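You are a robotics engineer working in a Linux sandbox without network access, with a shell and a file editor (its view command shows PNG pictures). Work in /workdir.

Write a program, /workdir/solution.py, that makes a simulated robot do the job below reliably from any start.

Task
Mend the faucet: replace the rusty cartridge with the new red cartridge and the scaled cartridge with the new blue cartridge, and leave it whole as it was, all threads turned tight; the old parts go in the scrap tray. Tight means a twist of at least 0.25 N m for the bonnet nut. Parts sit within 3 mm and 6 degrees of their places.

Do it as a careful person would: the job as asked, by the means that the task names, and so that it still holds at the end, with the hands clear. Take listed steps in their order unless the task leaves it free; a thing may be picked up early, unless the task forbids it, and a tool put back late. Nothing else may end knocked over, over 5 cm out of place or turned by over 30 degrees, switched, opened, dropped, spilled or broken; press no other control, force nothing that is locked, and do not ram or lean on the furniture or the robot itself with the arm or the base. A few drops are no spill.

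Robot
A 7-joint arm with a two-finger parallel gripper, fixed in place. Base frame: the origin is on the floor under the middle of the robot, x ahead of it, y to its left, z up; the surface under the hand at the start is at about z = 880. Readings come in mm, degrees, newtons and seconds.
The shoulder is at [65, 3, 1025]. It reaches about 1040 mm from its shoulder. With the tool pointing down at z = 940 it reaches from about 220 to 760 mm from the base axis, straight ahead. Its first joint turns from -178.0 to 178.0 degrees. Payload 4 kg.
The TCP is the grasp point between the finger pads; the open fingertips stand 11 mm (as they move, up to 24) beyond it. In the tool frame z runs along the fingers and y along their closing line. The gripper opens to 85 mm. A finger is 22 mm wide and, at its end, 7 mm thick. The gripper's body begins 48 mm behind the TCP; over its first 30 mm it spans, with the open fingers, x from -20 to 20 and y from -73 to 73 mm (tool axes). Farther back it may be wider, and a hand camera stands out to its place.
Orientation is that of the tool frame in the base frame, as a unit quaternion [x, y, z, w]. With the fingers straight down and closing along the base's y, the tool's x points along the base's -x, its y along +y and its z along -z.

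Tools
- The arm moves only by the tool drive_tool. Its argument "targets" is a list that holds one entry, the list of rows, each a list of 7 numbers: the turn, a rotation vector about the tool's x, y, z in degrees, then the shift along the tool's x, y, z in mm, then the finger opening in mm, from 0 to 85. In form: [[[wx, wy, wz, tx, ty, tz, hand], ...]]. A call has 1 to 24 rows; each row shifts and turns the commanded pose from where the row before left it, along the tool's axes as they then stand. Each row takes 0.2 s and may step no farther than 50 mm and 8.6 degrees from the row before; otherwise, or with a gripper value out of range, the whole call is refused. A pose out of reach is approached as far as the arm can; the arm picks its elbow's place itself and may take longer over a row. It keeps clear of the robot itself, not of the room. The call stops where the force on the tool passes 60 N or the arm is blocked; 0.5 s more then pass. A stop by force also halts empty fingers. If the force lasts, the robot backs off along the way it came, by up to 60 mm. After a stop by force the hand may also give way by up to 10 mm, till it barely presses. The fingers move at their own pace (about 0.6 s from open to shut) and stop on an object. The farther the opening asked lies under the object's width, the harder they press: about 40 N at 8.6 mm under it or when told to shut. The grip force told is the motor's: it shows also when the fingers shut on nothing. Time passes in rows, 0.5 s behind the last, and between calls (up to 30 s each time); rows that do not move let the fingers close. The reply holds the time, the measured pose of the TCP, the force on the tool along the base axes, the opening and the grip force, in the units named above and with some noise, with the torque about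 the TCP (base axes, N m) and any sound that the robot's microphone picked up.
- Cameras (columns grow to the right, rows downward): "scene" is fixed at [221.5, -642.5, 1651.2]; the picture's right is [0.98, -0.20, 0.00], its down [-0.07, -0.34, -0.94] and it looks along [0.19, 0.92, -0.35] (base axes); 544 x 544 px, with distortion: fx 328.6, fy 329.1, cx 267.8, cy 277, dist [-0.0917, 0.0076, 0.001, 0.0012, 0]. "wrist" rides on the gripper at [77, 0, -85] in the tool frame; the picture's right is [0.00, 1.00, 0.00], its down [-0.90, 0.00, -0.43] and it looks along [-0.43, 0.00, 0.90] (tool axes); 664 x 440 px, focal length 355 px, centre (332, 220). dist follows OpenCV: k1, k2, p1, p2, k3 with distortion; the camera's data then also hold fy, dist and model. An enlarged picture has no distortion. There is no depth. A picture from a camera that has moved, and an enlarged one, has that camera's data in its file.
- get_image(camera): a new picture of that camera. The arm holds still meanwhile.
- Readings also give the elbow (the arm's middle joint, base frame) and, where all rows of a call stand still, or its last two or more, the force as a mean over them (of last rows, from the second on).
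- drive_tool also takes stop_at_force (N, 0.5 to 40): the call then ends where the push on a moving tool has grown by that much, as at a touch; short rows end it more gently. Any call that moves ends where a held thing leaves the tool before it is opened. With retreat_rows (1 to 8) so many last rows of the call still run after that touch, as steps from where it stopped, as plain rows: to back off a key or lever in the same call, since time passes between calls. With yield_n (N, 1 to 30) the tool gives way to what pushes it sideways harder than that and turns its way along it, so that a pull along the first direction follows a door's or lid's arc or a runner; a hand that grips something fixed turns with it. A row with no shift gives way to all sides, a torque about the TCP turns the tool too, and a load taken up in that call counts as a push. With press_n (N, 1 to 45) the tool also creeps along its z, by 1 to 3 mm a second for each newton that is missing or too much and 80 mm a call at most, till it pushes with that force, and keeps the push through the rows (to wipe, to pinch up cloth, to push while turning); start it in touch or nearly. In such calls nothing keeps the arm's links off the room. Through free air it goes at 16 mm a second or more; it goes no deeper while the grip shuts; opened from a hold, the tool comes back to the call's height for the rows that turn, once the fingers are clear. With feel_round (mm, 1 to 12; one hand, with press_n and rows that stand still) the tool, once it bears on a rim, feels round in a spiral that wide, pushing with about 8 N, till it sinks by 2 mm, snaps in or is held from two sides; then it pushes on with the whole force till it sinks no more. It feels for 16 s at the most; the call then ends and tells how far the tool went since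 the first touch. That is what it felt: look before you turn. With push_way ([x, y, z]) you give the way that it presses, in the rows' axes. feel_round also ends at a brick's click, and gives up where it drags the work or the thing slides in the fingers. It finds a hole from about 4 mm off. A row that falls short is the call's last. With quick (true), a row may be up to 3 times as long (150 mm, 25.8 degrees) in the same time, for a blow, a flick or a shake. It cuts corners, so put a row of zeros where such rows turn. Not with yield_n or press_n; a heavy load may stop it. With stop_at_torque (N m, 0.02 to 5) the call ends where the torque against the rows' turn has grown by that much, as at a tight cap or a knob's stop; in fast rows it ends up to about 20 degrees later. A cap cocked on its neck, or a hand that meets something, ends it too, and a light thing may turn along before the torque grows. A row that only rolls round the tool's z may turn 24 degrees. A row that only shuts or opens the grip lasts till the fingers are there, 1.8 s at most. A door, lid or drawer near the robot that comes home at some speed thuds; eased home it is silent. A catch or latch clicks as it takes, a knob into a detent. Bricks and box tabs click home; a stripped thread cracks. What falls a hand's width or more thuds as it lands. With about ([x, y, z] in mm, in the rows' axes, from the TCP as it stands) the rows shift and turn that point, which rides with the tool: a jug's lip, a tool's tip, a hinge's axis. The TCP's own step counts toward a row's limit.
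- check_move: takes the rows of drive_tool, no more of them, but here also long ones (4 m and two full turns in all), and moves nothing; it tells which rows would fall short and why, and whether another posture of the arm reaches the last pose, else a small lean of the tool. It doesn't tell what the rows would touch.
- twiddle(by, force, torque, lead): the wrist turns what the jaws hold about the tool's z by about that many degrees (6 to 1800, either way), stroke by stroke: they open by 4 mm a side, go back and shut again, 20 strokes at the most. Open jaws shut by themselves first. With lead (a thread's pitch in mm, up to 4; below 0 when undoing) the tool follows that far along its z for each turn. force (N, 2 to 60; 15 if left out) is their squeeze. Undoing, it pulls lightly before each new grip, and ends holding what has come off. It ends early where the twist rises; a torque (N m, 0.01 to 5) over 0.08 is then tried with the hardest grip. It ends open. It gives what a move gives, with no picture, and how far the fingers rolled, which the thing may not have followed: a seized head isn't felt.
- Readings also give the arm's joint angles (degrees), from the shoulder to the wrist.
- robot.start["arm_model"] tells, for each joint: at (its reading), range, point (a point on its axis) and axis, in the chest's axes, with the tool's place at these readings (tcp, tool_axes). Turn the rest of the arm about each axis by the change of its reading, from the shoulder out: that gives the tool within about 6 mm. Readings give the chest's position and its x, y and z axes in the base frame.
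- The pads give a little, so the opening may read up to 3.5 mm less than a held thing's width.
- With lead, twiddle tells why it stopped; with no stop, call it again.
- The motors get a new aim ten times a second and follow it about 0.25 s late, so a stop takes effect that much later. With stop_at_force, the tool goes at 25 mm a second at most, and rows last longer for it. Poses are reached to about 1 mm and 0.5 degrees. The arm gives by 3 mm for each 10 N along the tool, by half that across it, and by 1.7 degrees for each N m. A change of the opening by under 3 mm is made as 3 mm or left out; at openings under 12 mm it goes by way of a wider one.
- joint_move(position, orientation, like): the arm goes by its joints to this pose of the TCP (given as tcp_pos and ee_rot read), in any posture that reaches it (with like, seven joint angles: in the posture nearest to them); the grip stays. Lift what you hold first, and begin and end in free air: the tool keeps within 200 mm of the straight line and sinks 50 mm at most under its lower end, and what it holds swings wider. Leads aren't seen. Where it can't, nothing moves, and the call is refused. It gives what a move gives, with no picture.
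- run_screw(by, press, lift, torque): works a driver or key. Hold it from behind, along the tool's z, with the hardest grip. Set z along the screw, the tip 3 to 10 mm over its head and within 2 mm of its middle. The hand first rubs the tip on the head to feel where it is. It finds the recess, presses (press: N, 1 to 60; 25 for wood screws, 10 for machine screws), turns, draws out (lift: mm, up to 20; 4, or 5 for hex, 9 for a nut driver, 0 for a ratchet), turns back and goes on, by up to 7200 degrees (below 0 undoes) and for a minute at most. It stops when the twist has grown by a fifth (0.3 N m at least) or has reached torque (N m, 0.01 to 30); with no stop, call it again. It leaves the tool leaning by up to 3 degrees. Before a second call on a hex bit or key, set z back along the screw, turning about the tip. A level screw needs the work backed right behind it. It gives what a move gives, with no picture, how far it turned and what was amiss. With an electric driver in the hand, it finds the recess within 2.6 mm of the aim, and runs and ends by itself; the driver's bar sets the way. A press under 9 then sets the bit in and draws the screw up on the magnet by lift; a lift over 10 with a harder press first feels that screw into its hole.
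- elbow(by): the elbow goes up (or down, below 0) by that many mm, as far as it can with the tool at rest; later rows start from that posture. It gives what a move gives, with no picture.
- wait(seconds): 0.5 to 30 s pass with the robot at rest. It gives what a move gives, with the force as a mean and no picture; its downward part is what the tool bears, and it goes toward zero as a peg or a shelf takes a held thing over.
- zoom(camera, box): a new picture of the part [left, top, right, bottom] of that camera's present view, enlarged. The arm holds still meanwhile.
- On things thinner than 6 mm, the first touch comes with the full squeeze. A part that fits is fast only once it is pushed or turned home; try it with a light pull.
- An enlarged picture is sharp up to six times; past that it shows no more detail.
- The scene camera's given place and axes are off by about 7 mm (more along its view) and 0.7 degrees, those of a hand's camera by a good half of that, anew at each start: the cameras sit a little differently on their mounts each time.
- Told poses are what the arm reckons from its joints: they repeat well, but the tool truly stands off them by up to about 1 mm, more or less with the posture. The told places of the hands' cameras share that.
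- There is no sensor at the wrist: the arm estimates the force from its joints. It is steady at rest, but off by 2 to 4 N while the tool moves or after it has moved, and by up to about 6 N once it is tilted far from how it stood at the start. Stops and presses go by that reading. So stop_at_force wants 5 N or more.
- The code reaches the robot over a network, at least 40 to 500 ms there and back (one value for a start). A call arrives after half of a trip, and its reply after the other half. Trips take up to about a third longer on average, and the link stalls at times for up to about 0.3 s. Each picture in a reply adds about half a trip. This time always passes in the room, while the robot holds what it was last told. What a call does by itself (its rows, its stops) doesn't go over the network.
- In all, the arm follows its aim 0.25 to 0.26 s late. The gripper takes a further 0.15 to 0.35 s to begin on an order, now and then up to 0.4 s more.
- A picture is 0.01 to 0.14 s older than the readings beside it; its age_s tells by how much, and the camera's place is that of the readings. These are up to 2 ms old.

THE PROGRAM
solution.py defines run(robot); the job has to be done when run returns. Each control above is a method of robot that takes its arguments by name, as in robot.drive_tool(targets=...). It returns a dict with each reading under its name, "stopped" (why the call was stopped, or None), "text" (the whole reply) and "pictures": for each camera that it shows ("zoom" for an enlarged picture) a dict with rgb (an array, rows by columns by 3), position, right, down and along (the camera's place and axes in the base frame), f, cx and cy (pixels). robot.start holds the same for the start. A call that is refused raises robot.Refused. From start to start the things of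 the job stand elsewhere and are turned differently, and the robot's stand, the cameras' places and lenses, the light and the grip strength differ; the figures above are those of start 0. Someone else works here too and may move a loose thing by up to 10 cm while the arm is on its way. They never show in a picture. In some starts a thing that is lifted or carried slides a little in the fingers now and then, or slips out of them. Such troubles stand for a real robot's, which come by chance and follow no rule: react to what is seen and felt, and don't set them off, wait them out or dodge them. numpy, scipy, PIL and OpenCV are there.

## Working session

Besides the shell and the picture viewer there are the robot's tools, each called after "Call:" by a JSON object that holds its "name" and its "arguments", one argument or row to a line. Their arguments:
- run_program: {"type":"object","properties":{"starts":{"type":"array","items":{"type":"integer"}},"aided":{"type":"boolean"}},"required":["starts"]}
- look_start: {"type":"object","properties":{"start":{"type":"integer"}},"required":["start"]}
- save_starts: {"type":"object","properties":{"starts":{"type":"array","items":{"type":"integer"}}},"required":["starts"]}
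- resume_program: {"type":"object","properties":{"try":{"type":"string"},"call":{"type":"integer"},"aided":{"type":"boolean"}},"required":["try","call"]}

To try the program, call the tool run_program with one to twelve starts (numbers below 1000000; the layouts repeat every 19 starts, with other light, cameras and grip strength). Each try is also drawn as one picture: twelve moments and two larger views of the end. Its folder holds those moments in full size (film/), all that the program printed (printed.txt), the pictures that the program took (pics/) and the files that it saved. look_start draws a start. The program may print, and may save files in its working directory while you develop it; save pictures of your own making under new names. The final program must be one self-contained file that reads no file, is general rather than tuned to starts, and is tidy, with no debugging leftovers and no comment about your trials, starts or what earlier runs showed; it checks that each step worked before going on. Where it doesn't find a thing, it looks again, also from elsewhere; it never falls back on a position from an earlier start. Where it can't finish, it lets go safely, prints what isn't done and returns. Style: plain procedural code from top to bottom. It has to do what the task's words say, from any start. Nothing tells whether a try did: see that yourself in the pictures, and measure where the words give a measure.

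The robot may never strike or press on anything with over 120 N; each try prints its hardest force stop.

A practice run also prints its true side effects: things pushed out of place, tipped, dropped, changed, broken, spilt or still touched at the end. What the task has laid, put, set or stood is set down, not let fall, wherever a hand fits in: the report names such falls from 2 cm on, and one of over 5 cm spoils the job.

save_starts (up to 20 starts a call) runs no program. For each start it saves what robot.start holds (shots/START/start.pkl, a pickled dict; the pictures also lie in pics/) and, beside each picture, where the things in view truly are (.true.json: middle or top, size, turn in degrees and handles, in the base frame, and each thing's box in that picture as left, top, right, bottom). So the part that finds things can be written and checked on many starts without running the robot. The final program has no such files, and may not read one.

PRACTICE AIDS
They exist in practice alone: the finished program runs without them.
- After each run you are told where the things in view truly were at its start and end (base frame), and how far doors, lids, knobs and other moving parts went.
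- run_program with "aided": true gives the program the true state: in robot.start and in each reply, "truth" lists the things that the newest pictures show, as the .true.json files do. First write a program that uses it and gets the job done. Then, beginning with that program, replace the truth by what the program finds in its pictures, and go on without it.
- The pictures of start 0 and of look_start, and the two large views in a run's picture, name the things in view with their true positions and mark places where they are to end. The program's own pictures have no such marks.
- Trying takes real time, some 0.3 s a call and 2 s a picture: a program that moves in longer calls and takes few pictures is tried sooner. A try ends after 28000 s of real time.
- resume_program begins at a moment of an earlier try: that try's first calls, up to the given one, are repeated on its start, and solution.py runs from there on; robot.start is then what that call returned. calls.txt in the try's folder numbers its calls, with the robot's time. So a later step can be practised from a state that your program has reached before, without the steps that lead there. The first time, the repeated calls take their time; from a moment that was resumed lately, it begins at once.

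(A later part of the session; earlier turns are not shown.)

View /workdir/v/wr_a.png

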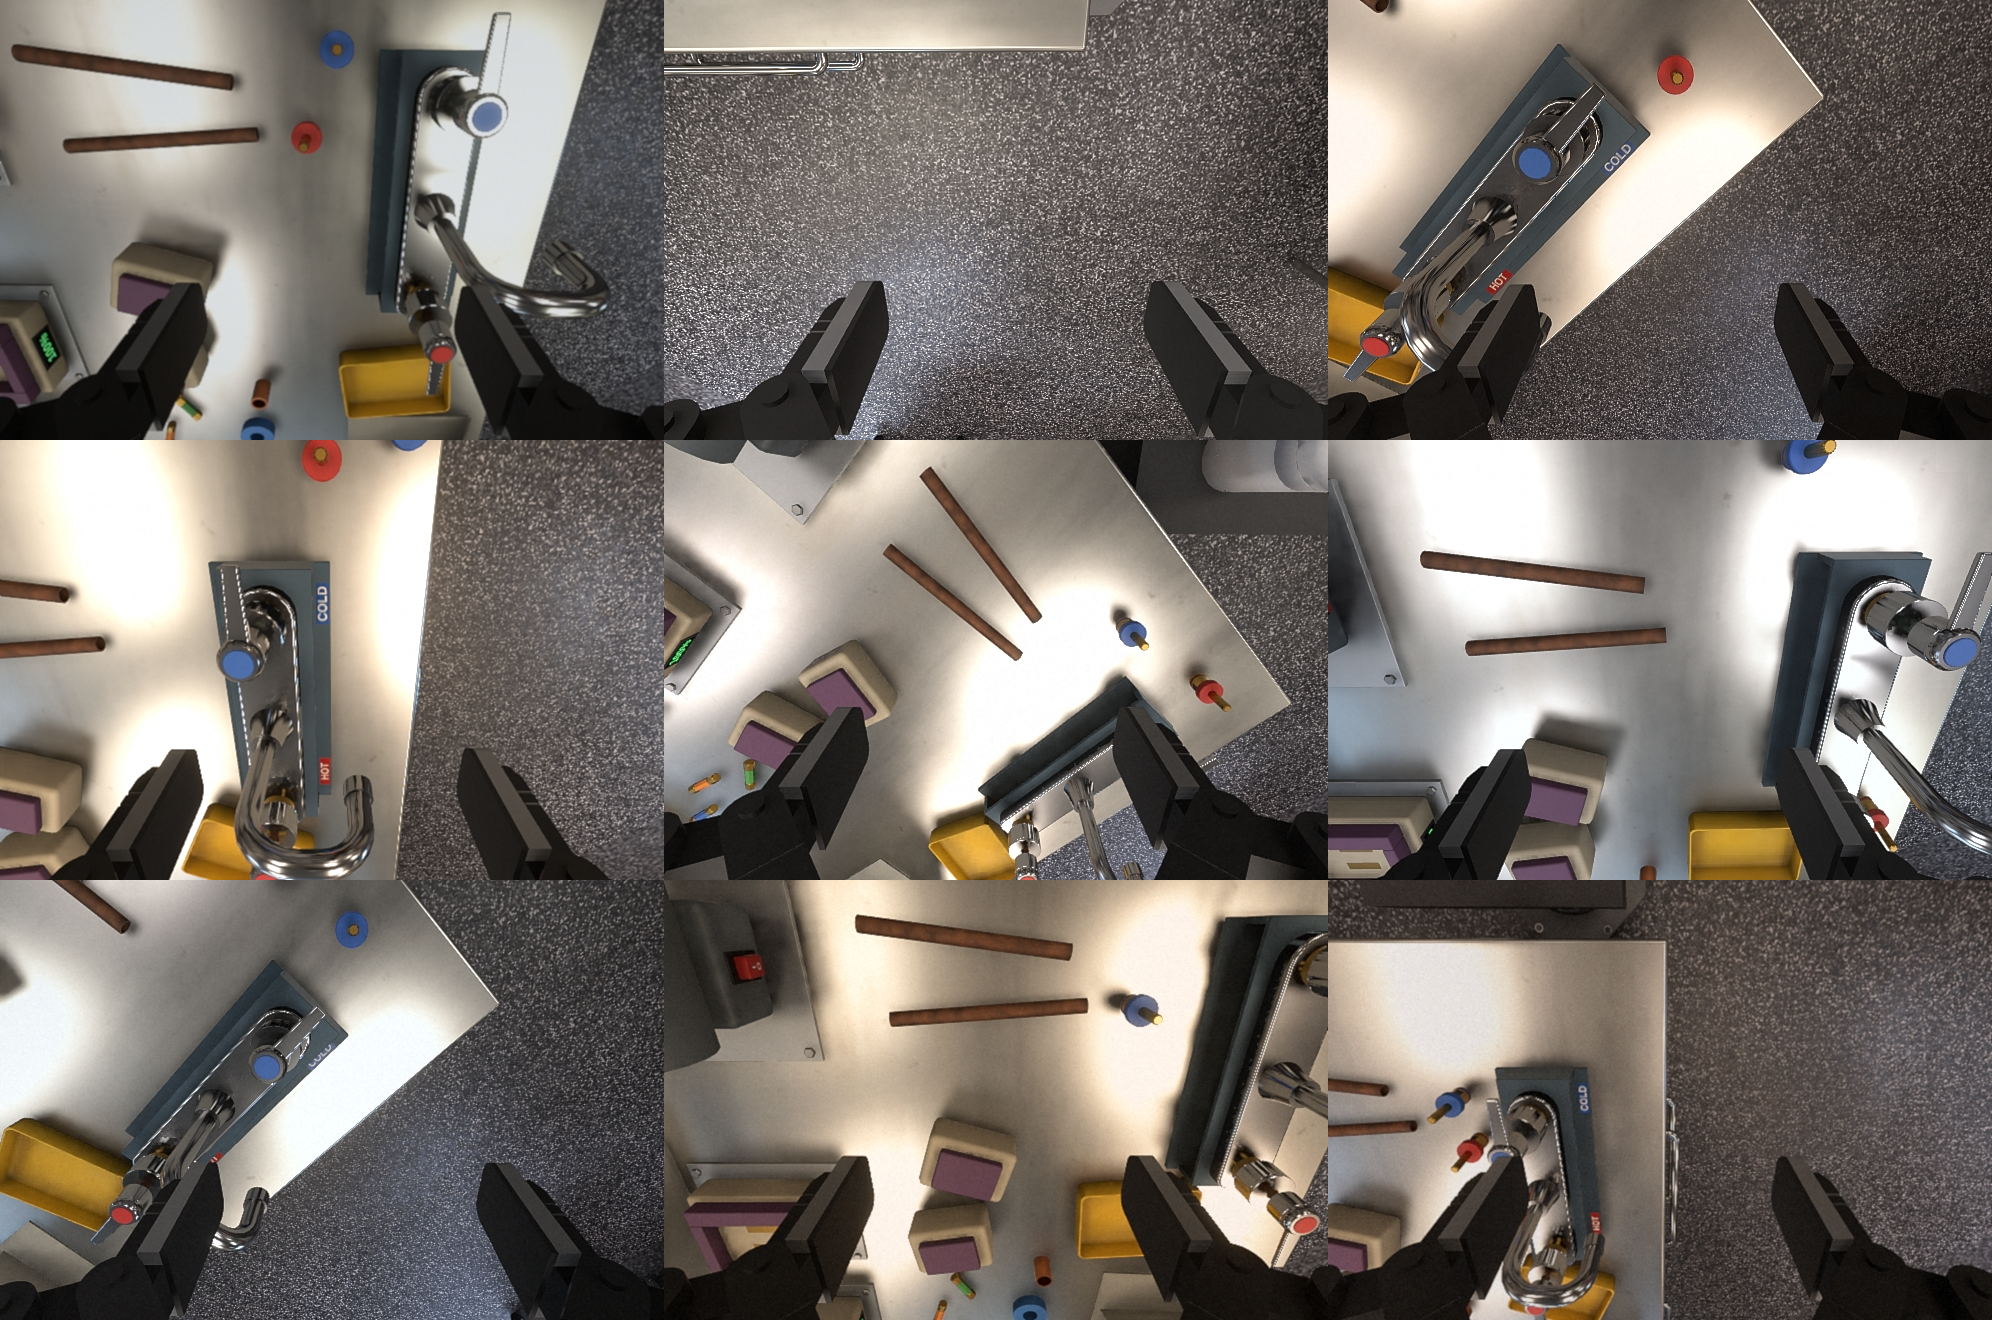

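View /workdir/v/wr_b.png

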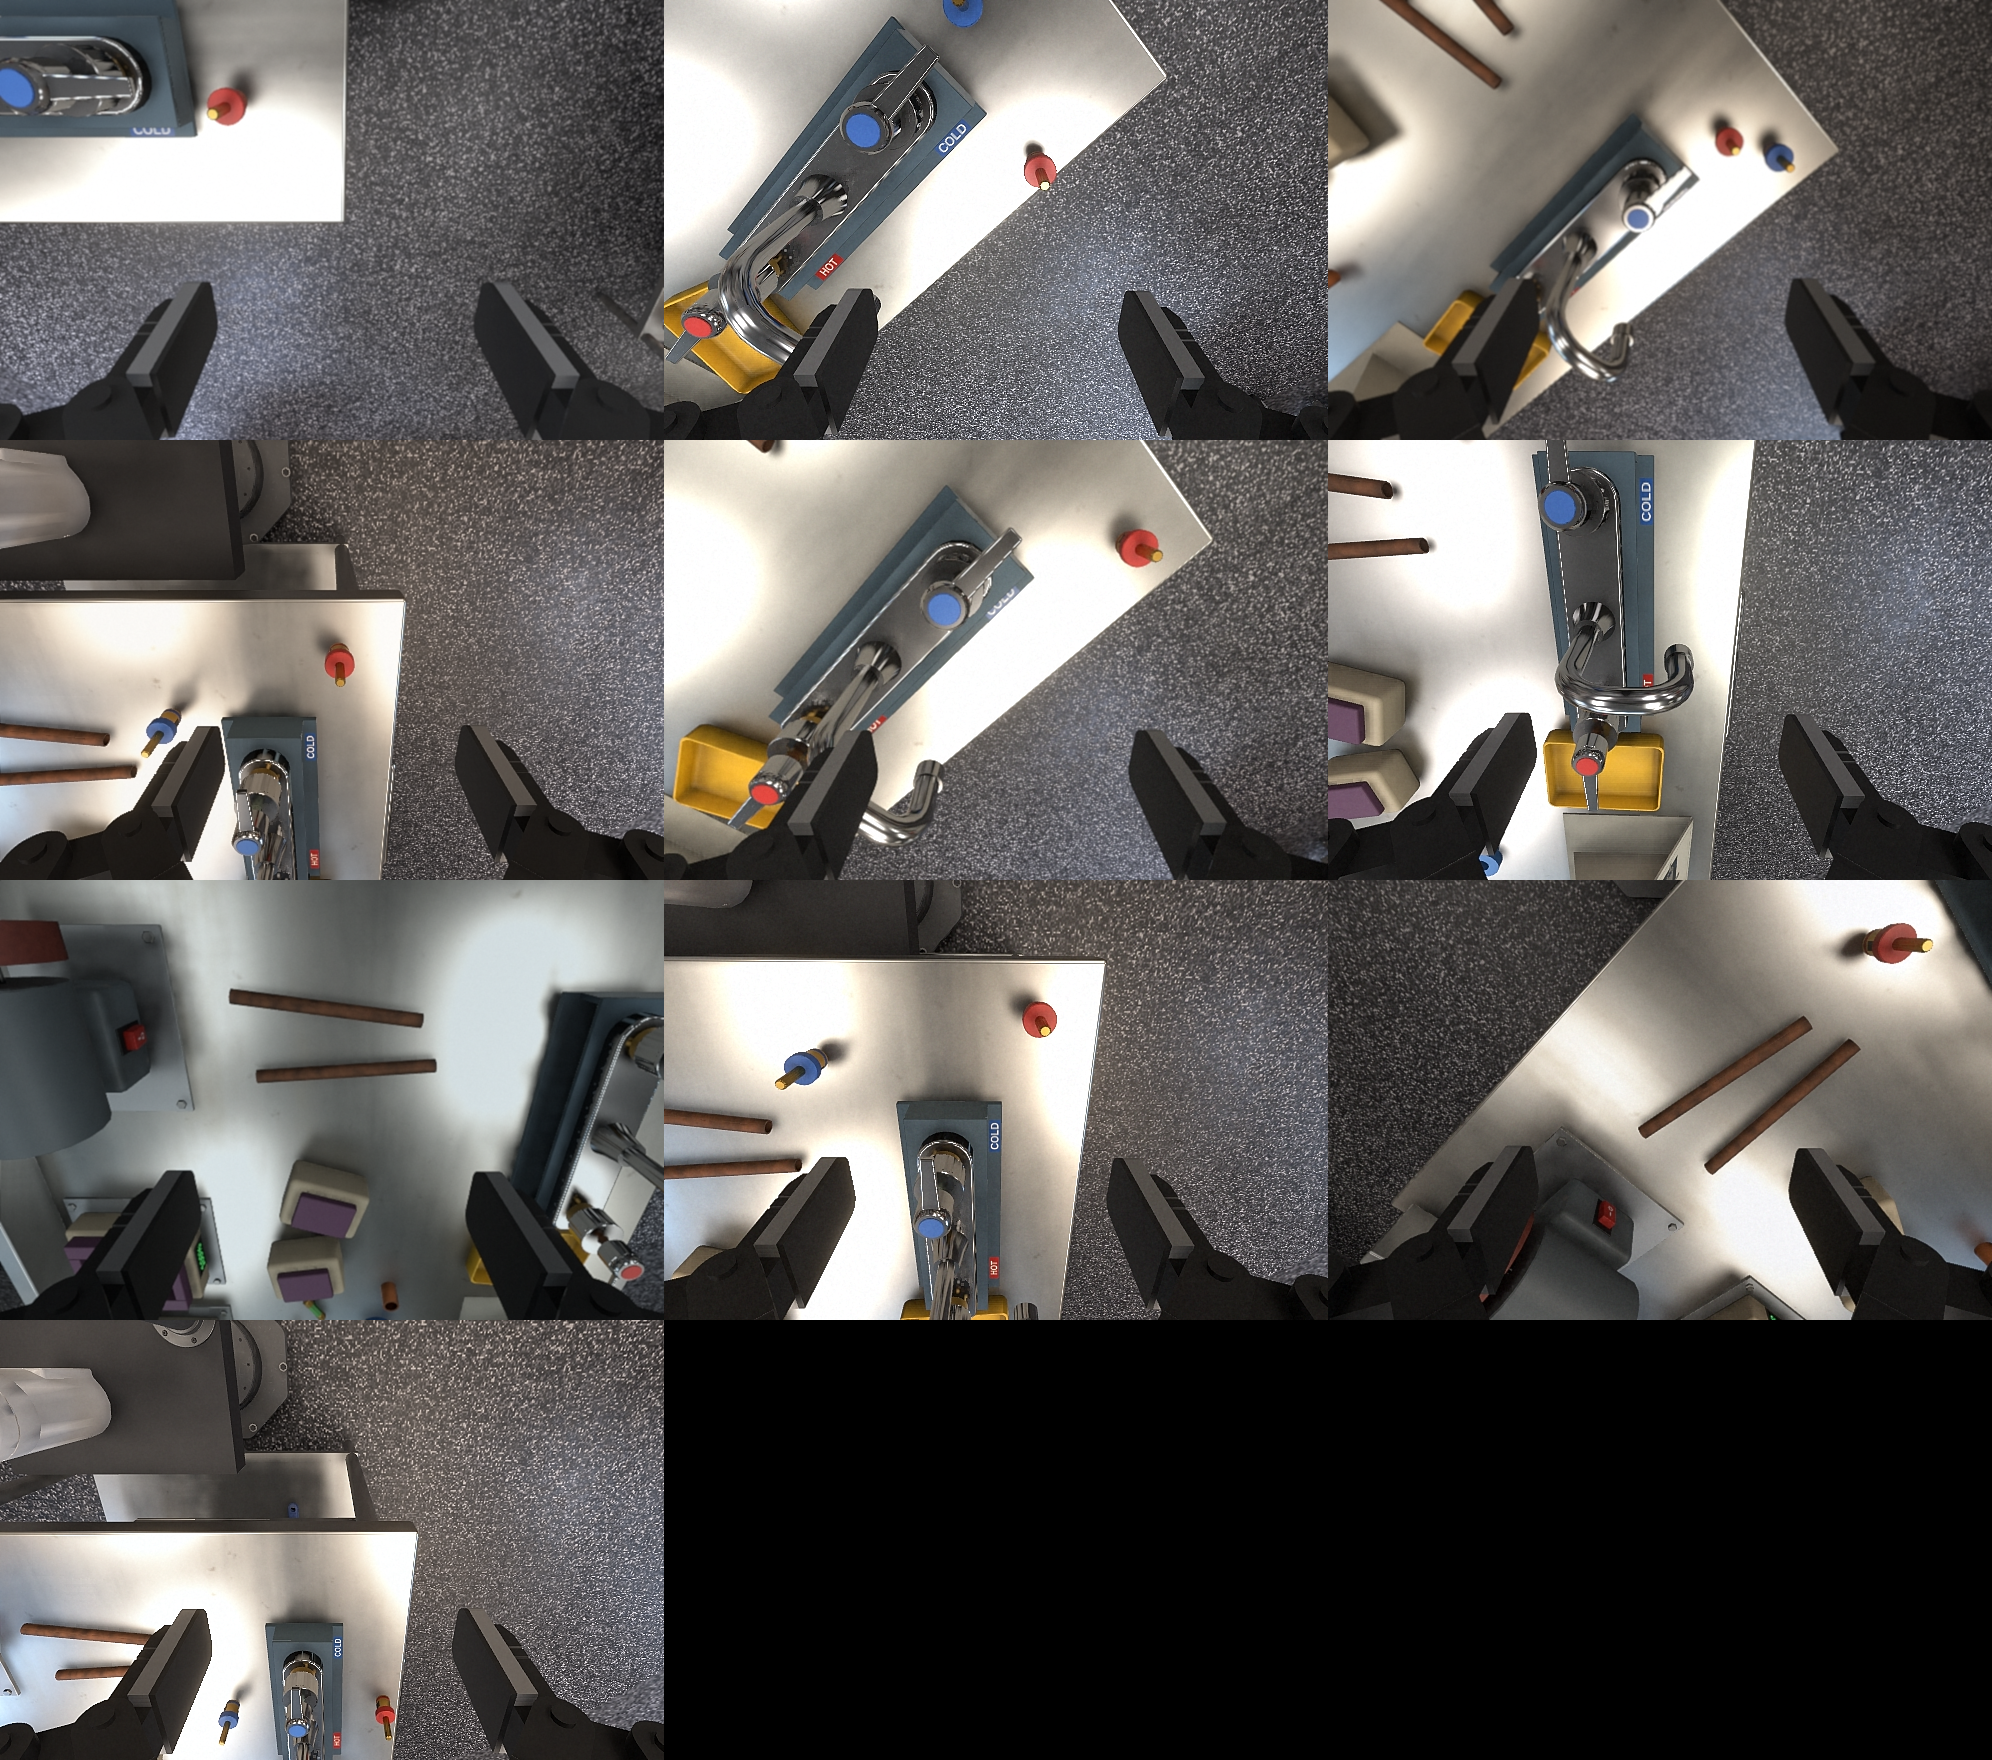

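View /workdir/v/sc.png

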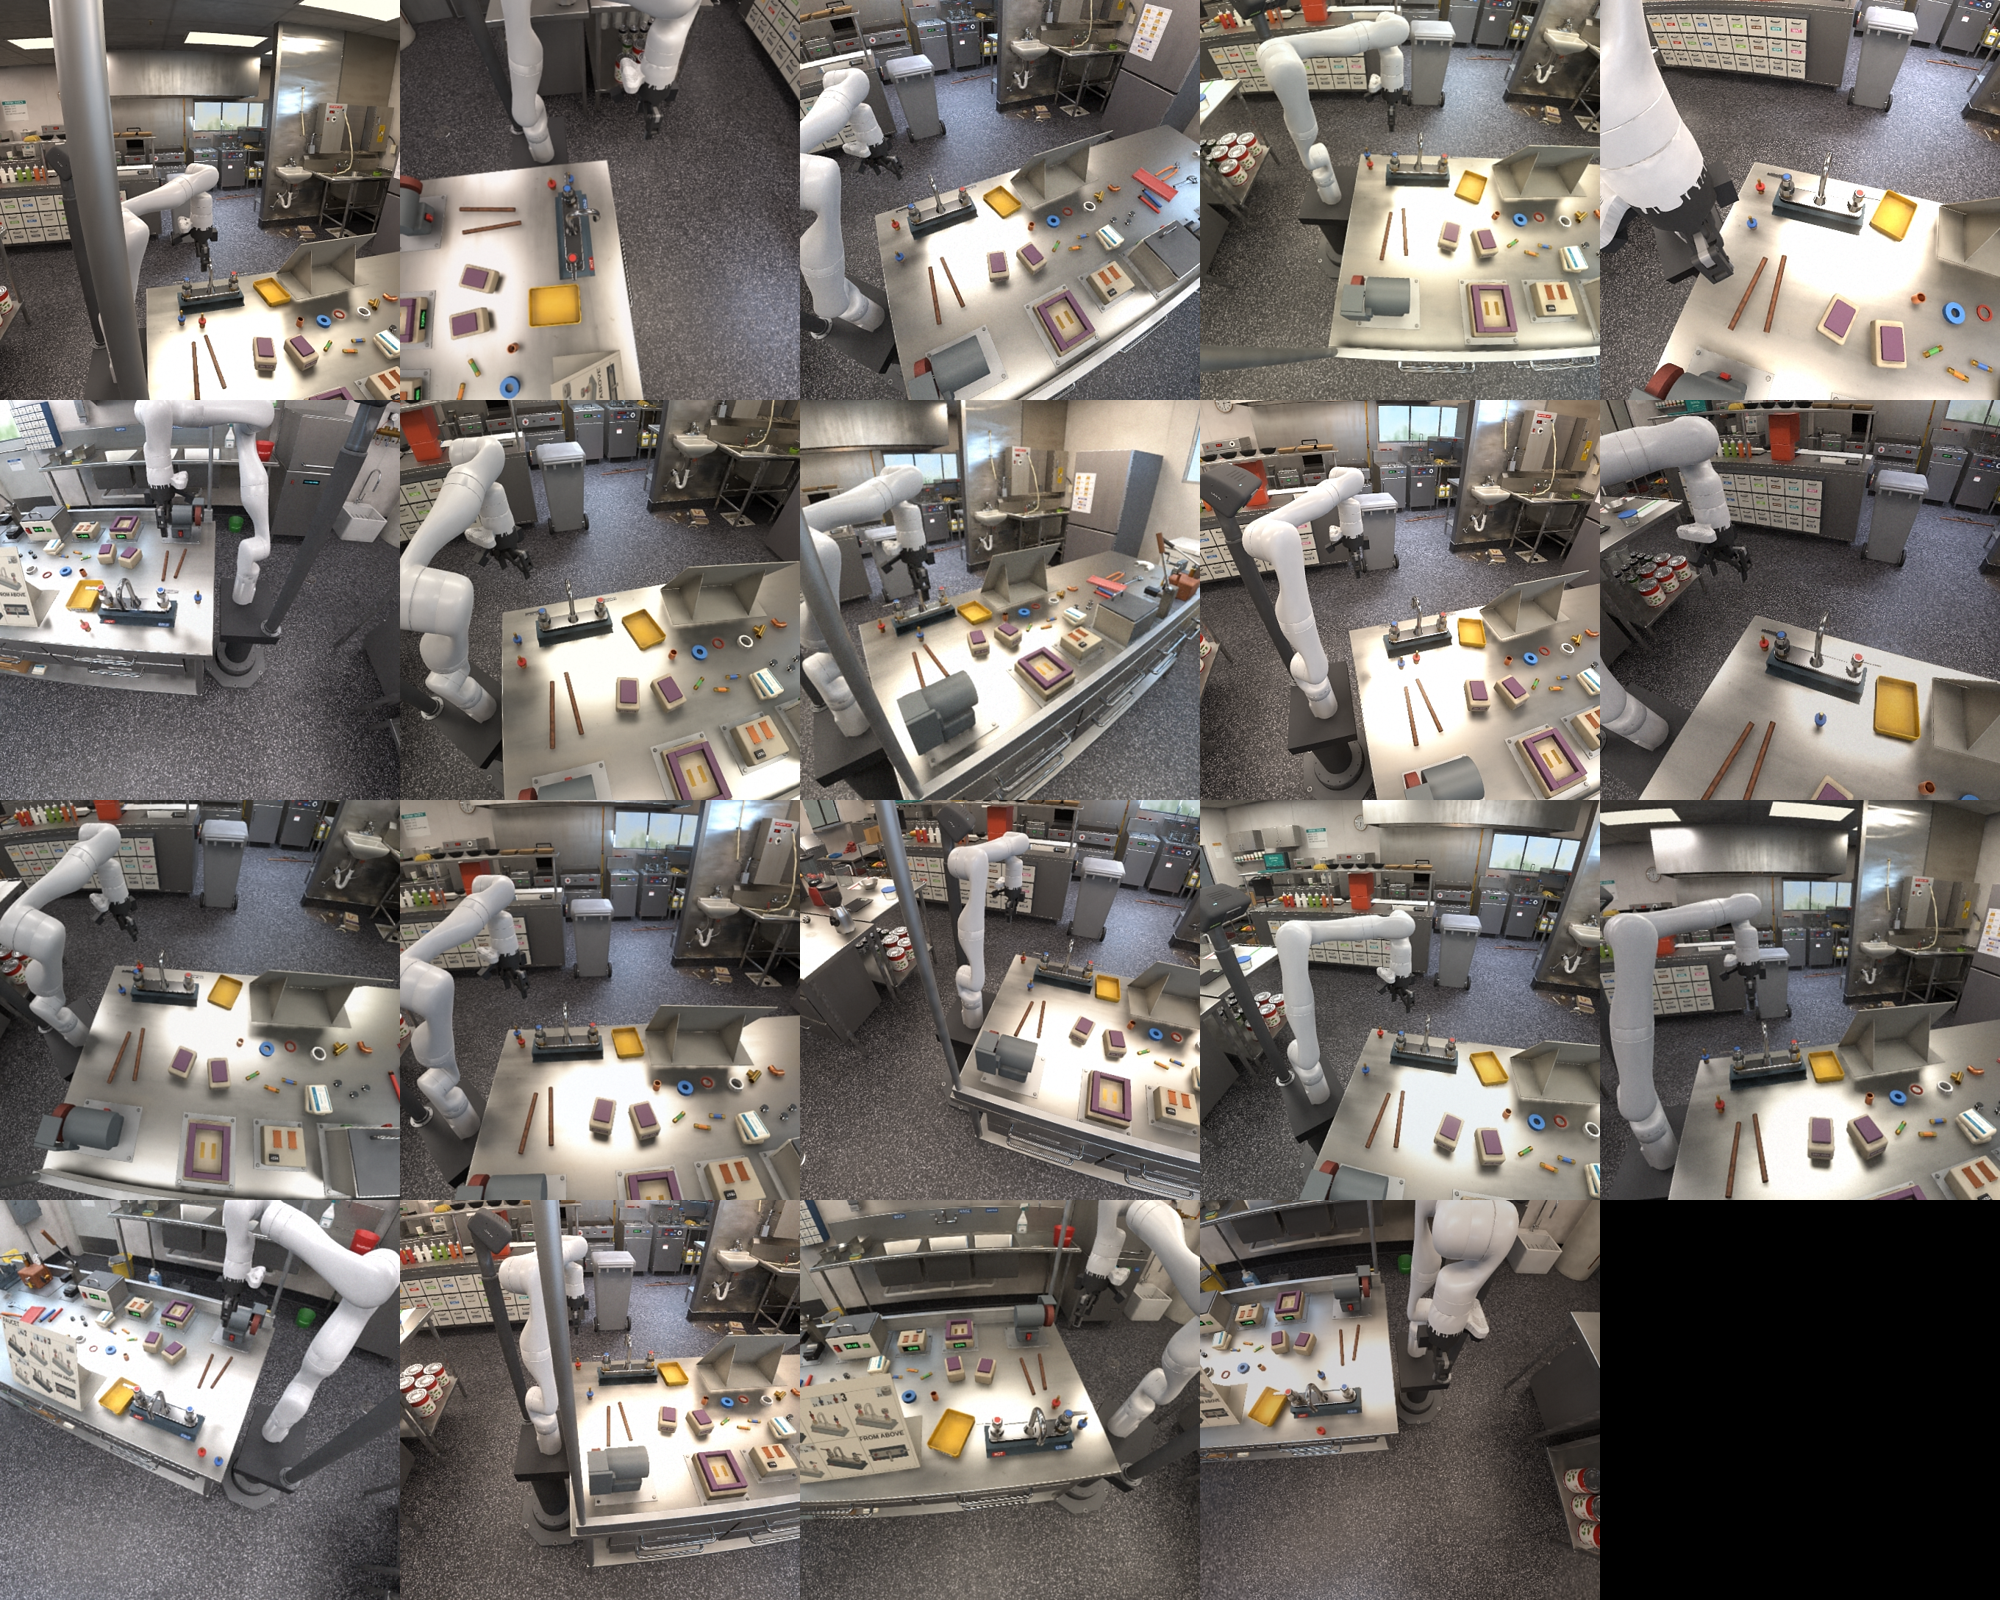

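```bash
cd /workdir; cat > solution.py <<'E'
import numpy as np
def run(robot):
    print(robot.start.keys())
    print(robot.start.get('truth'))
    p=robot.start['pictures']['scene']
    if p['position'][1]>600:
        for b in ([0,230,180,400],[0,230,95,320],[70,230,165,320],[0,300,95,390],[70,300,165,390],[240,260,410,360]):
            r=robot.zoom(camera='scene',box=b)
    else:
        for b in ([0,190,130,340],[130,220,320,370]):
            r=robot.zoom(camera='scene',box=b)
    print(r['text'])
    print({k:(v if k!='rgb' else v.shape) for k,v in r['pictures']['zoom'].items()})
E
```

```text
(no output)
```

Call:
{"name": "run_program", "arguments": {
  "starts": [17,15],
  "aided": true
}}

```text
start 17: the program ran to its end; ended at 3 s after 6 calls; force stops 0; side effects: none; picture: runs/002_start17/film.png
truly, at the start (base frame, mm): red cartridge middle [313.0, 189.0, 915.0], turned 13.0 degrees; blue cartridge middle [200.0, 207.0, 915.0], turned 178.0 degrees; bonnet nut middle [394.0, 429.0, 970.0], turned -135.0 degrees; hot lever handle middle [409.0, 444.0, 1009.0], turned -135.0 degrees; bonnet nut middle [250.0, 285.0, 970.0], turned -135.0 degrees; cold lever handle middle [235.0, 270.0, 1009.0], turned -135.0 degrees; faucet scrap top [526.0, 502.0, 884.0], turned -160.0 degrees; copper pipe piece middle [444.0, 62.0, 887.0], turned 128.0 degrees; copper pipe piece middle [479.0, 125.0, 887.0], turned 139.0 degrees; tool battery middle [615.0, 226.0, 910.0], turned 28.0 degrees; faucet stand middle [311.0, 368.0, 985.0], turned -135.0 degrees
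truly, at the end (base frame, mm): red cartridge middle [313.0, 189.0, 915.0], turned 13.0 degrees; blue cartridge middle [200.0, 207.0, 915.0], turned 178.0 degrees; bonnet nut middle [394.0, 429.0, 970.0], turned -135.0 degrees; hot lever handle middle [409.0, 444.0, 1009.0], turned -135.0 degrees; bonnet nut middle [250.0, 285.0, 970.0], turned -135.0 degrees; cold lever handle middle [235.0, 270.0, 1009.0], turned -135.0 degrees; faucet scrap top [526.0, 502.0, 884.0], turned -160.0 degrees; copper pipe piece middle [444.0, 62.0, 887.0], turned 128.0 degrees; copper pipe piece middle [479.0, 125.0, 887.0], turned 139.0 degrees; tool battery middle [615.0, 226.0, 910.0], turned 28.0 degrees; faucet stand middle [311.0, 368.0, 985.0], turned -135.0 degrees
dict_keys(['stopped', 'text', 'clock', 'tcp_pos', 'ee_rot', 'force', 'wrist_torque', 'grip_width', 'grasp_force', 'joint angles', 'elbow', 'chest position', 'chest axes', 'truth', 'pictures', 'arm_model'])
[{'name': 'red cartridge', 'centre': [313.0, 189.0, 915.0], 'size': [30.0, 30.0, 69.0], 'yaw': 13.0, 'tilt': 0, 'foot_top_z': [880.0, 949.0]}, {'name': 'blue cartridge', 'centre': [200.0, 207.0, 915.0], 'size': [30.0, 30.0, 69.0], 'yaw': 178.0, 'tilt': 0, 'foot_top_z': [880.0, 949.0]}, {'name': 'bonnet nut', 'centre': [394.0, 429.0, 970.0], 'size': [43.0, 43.0, 26.0], 'yaw': -135.0, 'tilt': 0, 'foot_top_z': [957.0, 983.0]}, {'name': 'hot lever handle', 'centre': [409.0, 444.0, 1009.0], 'size': [73.0, 29.0, 28.0], 'yaw': -135.0, 'tilt': 0, 'foot_top_z': [995.0, 1024.0]}, {'name': 'bonnet nut', 'centre': [250.0, 285.0, 970.0], 'size': [43.0, 43.0, 26.0], 'yaw': -135.0, 'tilt': 0, 'foot_top_z': [957.0, 983.0]}, {'name': 'cold lever handle', 'centre': [235.0, 270.0, 1009.0], 'size': [73.0, 29.0, 28.0], 'yaw': -135.0,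 'tilt': 0, 'foot_top_z': [995.0, 1024.0]}, {'name': 'faucet scrap', 'top': [526.0, 502.0, 884.0], 'size': [104.0, 144.0], 'yaw': -160.0}, {'name': 'copper pipe piece', 'centre': [444.0, 62.0, 887.0], 'size': [200.0, 16.0, 16.0], 'yaw': 128.0, 'tilt': 22, 'foot_top_z': [877.0, 898.0]}, {'name': 'copper pipe piece', 'centre': [479.0, 125.0, 887.0], 'size': [200.0, 16.0, 16.0], 'yaw': 139.0, 'tilt': 22, 'foot_top_z': [877.0, 898.0]}, {'name': 'tool battery', 'centre': [615.0, 226.0, 910.0], 'size': [70.0, 100.0, 61.0], 'yaw': 28.0, 'tilt': 0, 'foot_top_z': [880.0, 941.0]}, {'name': 'faucet stand', 'centre': [311.0, 368.0, 985.0], 'size': [280.0, 141.0, 211.0], 'yaw': -135.0, 'tilt': 0, 'foot_top_z': [880.0, 1091.0]}]
3.11 times; it has an f, cx and cy of its own
{'position': array([ 223. ,  646.3, 1487.3]), 'right': array([-0.7815, -0.6239,  0.    ]), 'down': array([-0.5091,  0.6376, -0.5782]), 'along': array([ 0.3607, -0.4518, -0.8159]), 'f': 849.8, 'cx': 87.3, 'cy': 166.1, 'age_s': 0.028, 'rgb': (544, 544, 3)}

start 15: the program ran to its end; ended at 0 s after 2 calls; force stops 0; side effects: none; picture: runs/002_start15/film.png
truly, at the start (base frame, mm): red cartridge middle [299.0, 259.0, 915.0], turned -52.0 degrees; blue cartridge middle [234.0, 266.0, 915.0], turned 85.0 degrees; bonnet nut middle [582.0, 175.0, 970.0], turned -180.0 degrees; hot lever handle middle [603.0, 175.0, 1009.0], turned 180.0 degrees; bonnet nut middle [378.0, 175.0, 970.0], turned -180.0 degrees; cold lever handle middle [357.0, 175.0, 1009.0], turned 180.0 degrees; rusty cartridge middle [582.0, 175.0, 979.0], turned -180.0 degrees; faucet scrap top [701.0, 166.0, 884.0], turned 173.0 degrees; copper pipe piece middle [358.0, -120.0, 887.0], turned 83.0 degrees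; copper pipe piece middle [427.0, -100.0, 887.0], turned 94.0 degrees; tool battery middle [595.0, -125.0, 910.0], turned -17.0 degrees; faucet stand middle [480.0, 190.0, 985.0], turned 180.0 degrees
truly, at the end (base frame, mm): red cartridge middle [299.0, 259.0, 915.0], turned -52.0 degrees; blue cartridge middle [234.0, 266.0, 915.0], turned 85.0 degrees; bonnet nut middle [582.0, 175.0, 970.0], turned -180.0 degrees; hot lever handle middle [603.0, 175.0, 1009.0], turned 180.0 degrees; bonnet nut middle [378.0, 175.0, 970.0], turned -180.0 degrees; cold lever handle middle [357.0, 175.0, 1009.0], turned 180.0 degrees; rusty cartridge middle [582.0, 175.0, 979.0], turned -180.0 degrees; faucet scrap top [701.0, 166.0, 884.0], turned 173.0 degrees; copper pipe piece middle [358.0, -120.0, 887.0], turned 83.0 degrees; copper pipe piece middle [427.0, -100.0, 887.0], turned 94.0 degrees; tool battery middle [595.0, -125.0, 910.0], turned -17.0 degrees; faucet stand middle [480.0, 190.0, 985.0], turned 180.0 degrees
dict_keys(['stopped', 'text', 'clock', 'tcp_pos', 'ee_rot', 'force', 'wrist_torque', 'grip_width', 'grasp_force', 'joint angles', 'elbow', 'chest position', 'chest axes', 'truth', 'pictures', 'arm_model'])
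[{'name': 'red cartridge', 'centre': [299.0, 259.0, 915.0], 'size': [30.0, 30.0, 69.0], 'yaw': -52.0, 'tilt': 0, 'foot_top_z': [880.0, 949.0]}, {'name': 'blue cartridge', 'centre': [234.0, 266.0, 915.0], 'size': [30.0, 30.0, 69.0], 'yaw': 85.0, 'tilt': 0, 'foot_top_z': [880.0, 949.0]}, {'name': 'bonnet nut', 'centre': [582.0, 175.0, 970.0], 'size': [43.0, 43.0, 26.0], 'yaw': -180.0, 'tilt': 0, 'foot_top_z': [957.0, 983.0]}, {'name': 'hot lever handle', 'centre': [603.0, 175.0, 1009.0], 'size': [73.0, 29.0, 28.0], 'yaw': 180.0, 'tilt': 0, 'foot_top_z': [995.0, 1024.0]}, {'name': 'bonnet nut', 'centre': [378.0, 175.0, 970.0], 'size': [43.0, 43.0, 26.0], 'yaw': -180.0, 'tilt': 0, 'foot_top_z': [957.0, 983.0]}, {'name': 'cold lever handle', 'centre': [357.0, 175.0, 1009.0], 'size': [73.0, 29.0, 28.0], 'yaw': 180.0, 'tilt': 0, 'foot_top_z': [995.0, 1024.0]}, {'name': 'rusty cartridge', 'centre': [582.0, 175.0, 979.0], 'size': [30.0, 30.0, 69.0], 'yaw': -180.0, 'tilt': 0, 'foot_top_z': [944.0, 1013.0]}, {'name': 'faucet scrap', 'top': [701.0, 166.0, 884.0], 'size': [104.0, 144.0], 'yaw': 173.0}, {'name': 'copper pipe piece', 'centre': [358.0, -120.0, 887.0], 'size': [200.0, 16.0, 16.0], 'yaw': 83.0, 'tilt': 22, 'foot_top_z': [877.0, 898.0]}, {'name': 'copper pipe piece', 'centre': [427.0, -100.0, 887.0], 'size': [200.0, 16.0, 16.0], 'yaw': 94.0, 'tilt': 22, 'foot_top_z': [877.0, 898.0]}, {'name': 'tool battery', 'centre': [595.0, -125.0, 910.0], 'size': [70.0, 100.0, 61.0], 'yaw': -17.0, 'tilt': 0, 'foot_top_z': [880.0, 941.0]}, {'name': 'faucet stand', 'centre': [480.0, 190.0, 985.0], 'size': [280.0, 141.0, 211.0], 'yaw': 180.0, 'tilt': 0, 'foot_top_z': [880.0, 1091.0]}]
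2.79 times; it has an f, cx and cy of its own
{'position': array([ 221.6,  496.2, 1647. ]), 'right': array([-0.9222, -0.3867,  0.    ]), 'down': array([-0.3321,  0.792 , -0.5123]), 'along': array([ 0.1981, -0.4724, -0.8588]), 'f': 836.6, 'cx': 396.8, 'cy': 220.0, 'age_s': 0.096, 'rgb': (544, 544, 3)}
```

```bash
cd /workdir; ls -R runs | head -80; cat runs/002_start17/calls.txt; python3 -c "
from PIL import Image
import glob
fs=sorted(glob.glob('runs/002_start17/pics/*zoom*.png'))+sorted(glob.glob('runs/002_start15/pics/*zoom*.png'))
W=Image.new('RGB',(544*4,544*2))
for i,f in enumerate(fs): W.paste(Image.open(f),(544*(i%4),544*(i//4)))
W.save('v/z.png')
"
```

```text
runs:
002_start15
002_start17

runs/002_start15:
calls.txt
film
film.png
pics
printed.txt
solution.py

runs/002_start15/film:
00_0s.png
01_0s.png
02_0s.png
03_0s.png
04_0s.png
05_0s.png
06_0s.png
07_0s.png
08_0s.png
09_0s.png
10_0s.png
11_0s.png

runs/002_start15/pics:
000_scene.json
000_scene.png
000_wrist.json
000_wrist.png
001_zoom.json
001_zoom.png
002_zoom.json
002_zoom.png

runs/002_start17:
calls.txt
film
film.png
pics
printed.txt
solution.py

runs/002_start17/film:
00_0s.png
01_0s.png
02_0s.png
03_0s.png
04_0s.png
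05_0s.png
06_3s.png
07_3s.png
08_3s.png
09_3s.png
10_3s.png
11_3s.png

runs/002_start17/pics:
000_scene.json
000_scene.png
000_wrist.json
000_wrist.png
001_zoom.json
001_zoom.png
002_zoom.json
002_zoom.png
003_zoom.json
003_zoom.png
004_zoom.json
004_zoom.png
005_zoom.json
005_zoom.png
006_zoom.json
006_zoom.png
1 0.2 s zoom
2 0.7 s zoom
3 1.2 s zoom
4 1.7 s zoom
5 2.2 s zoom
6 2.7 s zoom
```

View /workdir/v/z.png

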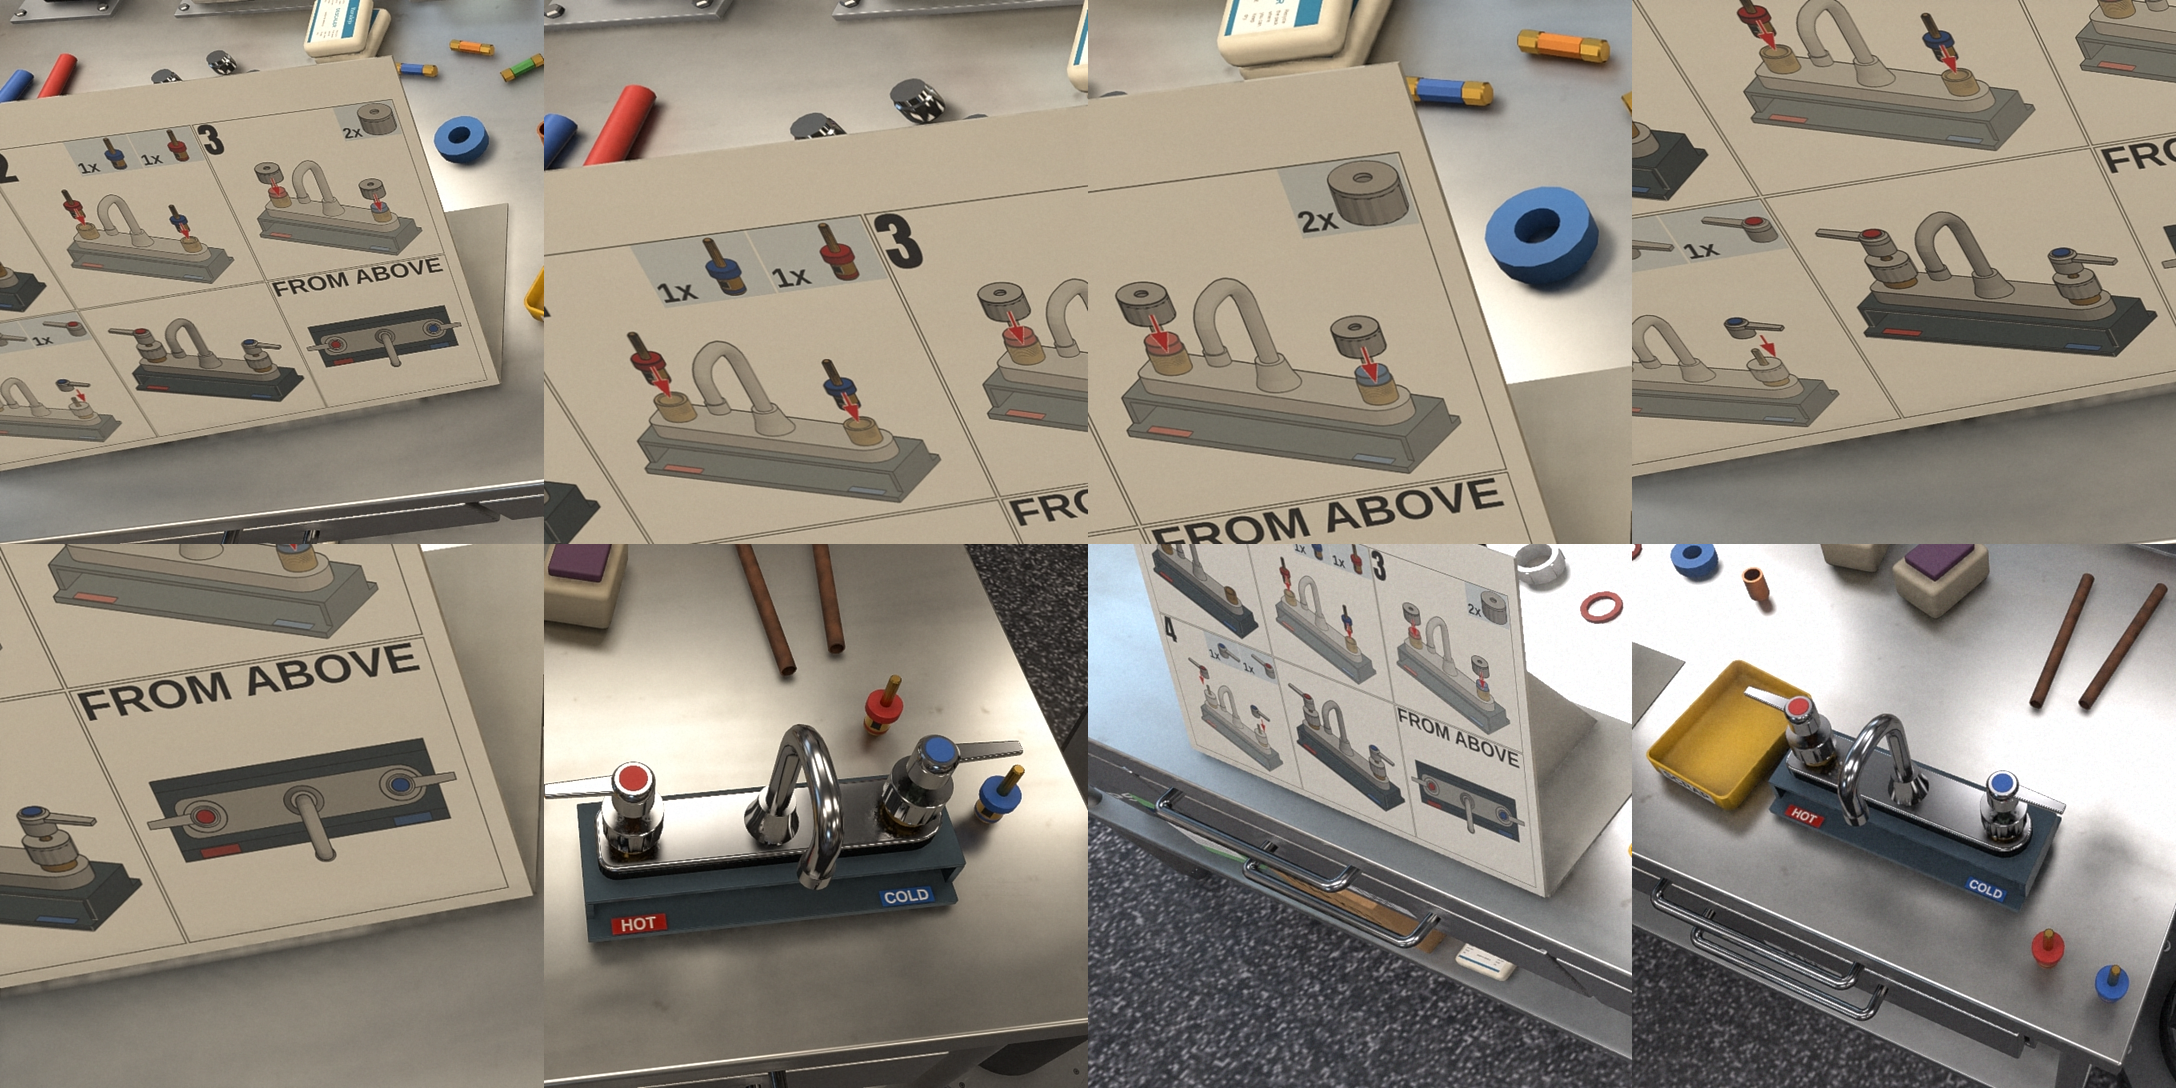

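```bash
cd /workdir; mkdir -p dev; cat > dev/lib0.py <<'E'
import numpy as np, cv2
from scipy.spatial.transform import Rotation as Rot
S={}
def note(r):
    S['r']=r
    if 'tcp_pos' in r:
        S['p']=np.array(r['tcp_pos'],float); S['R']=Rot.from_quat(r['ee_rot']).as_matrix()
    return r
def show(tag,r=None):
    r=r or S['r']
    R=Rot.from_quat(r['ee_rot']).as_matrix()
    print(tag,'t',r['clock'],'p',r['tcp_pos'],'yaw %.1f'%np.degrees(np.arctan2(R[1,0],R[0,0])),'z',np.round(R[:,2],3),'F',r['force'],'T',r['wrist_torque'],'w',r['grip_width'],r['grasp_force'],'j',r['joint angles'],'stop',r['stopped'])
def down(yaw,tilt=0):
    "tool x (camera side) points at yaw; tilt>0 swings the fingers away from the camera side"
    c,s=np.cos(np.radians(yaw)),np.sin(np.radians(yaw))
    R=np.array([[c,s,0],[s,-c,0],[0,0,-1.]])
    return R@Rot.from_euler('y',-tilt,degrees=True).as_matrix()
def rows_to(p0,R0,p1,R1,g,step=40,turn=8):
    rv=Rot.from_matrix(R0.T@R1).as_rotvec(degrees=True)
    n=int(max(1,np.ceil(np.linalg.norm(p1-p0)/step),np.ceil(np.linalg.norm(rv)/turn)))
    rows=[];R=R0
    for i in range(n):
        rows.append([*(rv/n),*(R.T@(p1-p0)/n),g])
        R=R@Rot.from_rotvec(rv/n,degrees=True).as_matrix()
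    return [[float(x) for x in r] for r in rows]
def drive(rows,**k):
    for i in range(0,len(rows),24):
        r=note(S['robot'].drive_tool(targets=[rows[i:i+24]],**k))
        if r['stopped']: break
    return r
def move(p,R=None,g=None,step=40,fix=False,**k):
    if g is not None: S['g']=g
    R=S['R'] if R is None else R
    r=drive(rows_to(S['p'],S['R'],np.array(p,float),R,S['g'],step),**k)
    if fix and not r['stopped']:
        r=drive(rows_to(S['p'],S['R'],np.array(p,float),R,S['g'],step),**k)
    return r
def grip(g):
    S['g']=g
    return drive([[0,0,0,0,0,0,g]])
def init(robot):
    S['robot']=robot; note(robot.start); S['g']=min(85,robot.start['grip_width'])
def proj(pic,P):
    d=np.array(P,float)-pic['position']
    z=d@pic['along']
    return np.array([pic['cx']+pic['f']*(d@pic['right'])/z,pic['cy']+pic['f']*(d@pic['down'])/z]).T
def zoom_at(P,half_mm,cam='wrist'):
    pic=S['robot'].get_image(camera=cam)['pictures'][cam]
    u=proj(pic,P); d=(np.array(P)-pic['position'])@pic['along']; h=half_mm*pic['f']/d
    H,W=pic['rgb'].shape[:2]
    a=W/H
    box=[int(max(0,u[0]-h*a)),int(max(0,u[1]-h)),int(min(W,u[0]+h*a)),int(min(H,u[1]+h))]
    return S['robot'].zoom(camera=cam,box=box)['pictures']['zoom']
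def truth(name,r=None):
    return [t for t in (r or S['robot'].start)['truth'] if t['name']==name]
E
cat > dev/e1.py <<'E'
def run(robot):
    init(robot); show('start')
    red=np.array(truth('red cartridge')[0]['centre']); blue=np.array(truth('blue cartridge')[0]['centre'])
    nuts=sorted([np.array(t['centre']) for t in truth('bonnet nut')],key=lambda c:c[0])
    def view(P,yaw,tilt,dist,half):
        R=down(yaw,tilt)
        cam=np.array(P)-R@np.array([-.43,0,.903])*dist
        p=cam-R@np.array([77,0,-85.])
        move([*S['p'][:2],1130]); 
        r=move([*p[:2],1130],R); r=move(p,R); show('view',r); print(p, r['pictures'].keys())
        zoom_at(P,half)
    view(red,-150,35,200,45)
    print(S['r']['text'])
    view(red,-90,40,200,45)
    view(red,-40,40,200,45)
    view(blue,-90,40,200,45)
    view([*nuts[0][:2],985],-90,45,200,55)
    view([*nuts[0][:2],985],-120,0,200,55)
    view([*nuts[1][:2],985],-90,55,200,55)
E
cat dev/lib0.py dev/e1.py > solution.py
```

```text
(no output)
```

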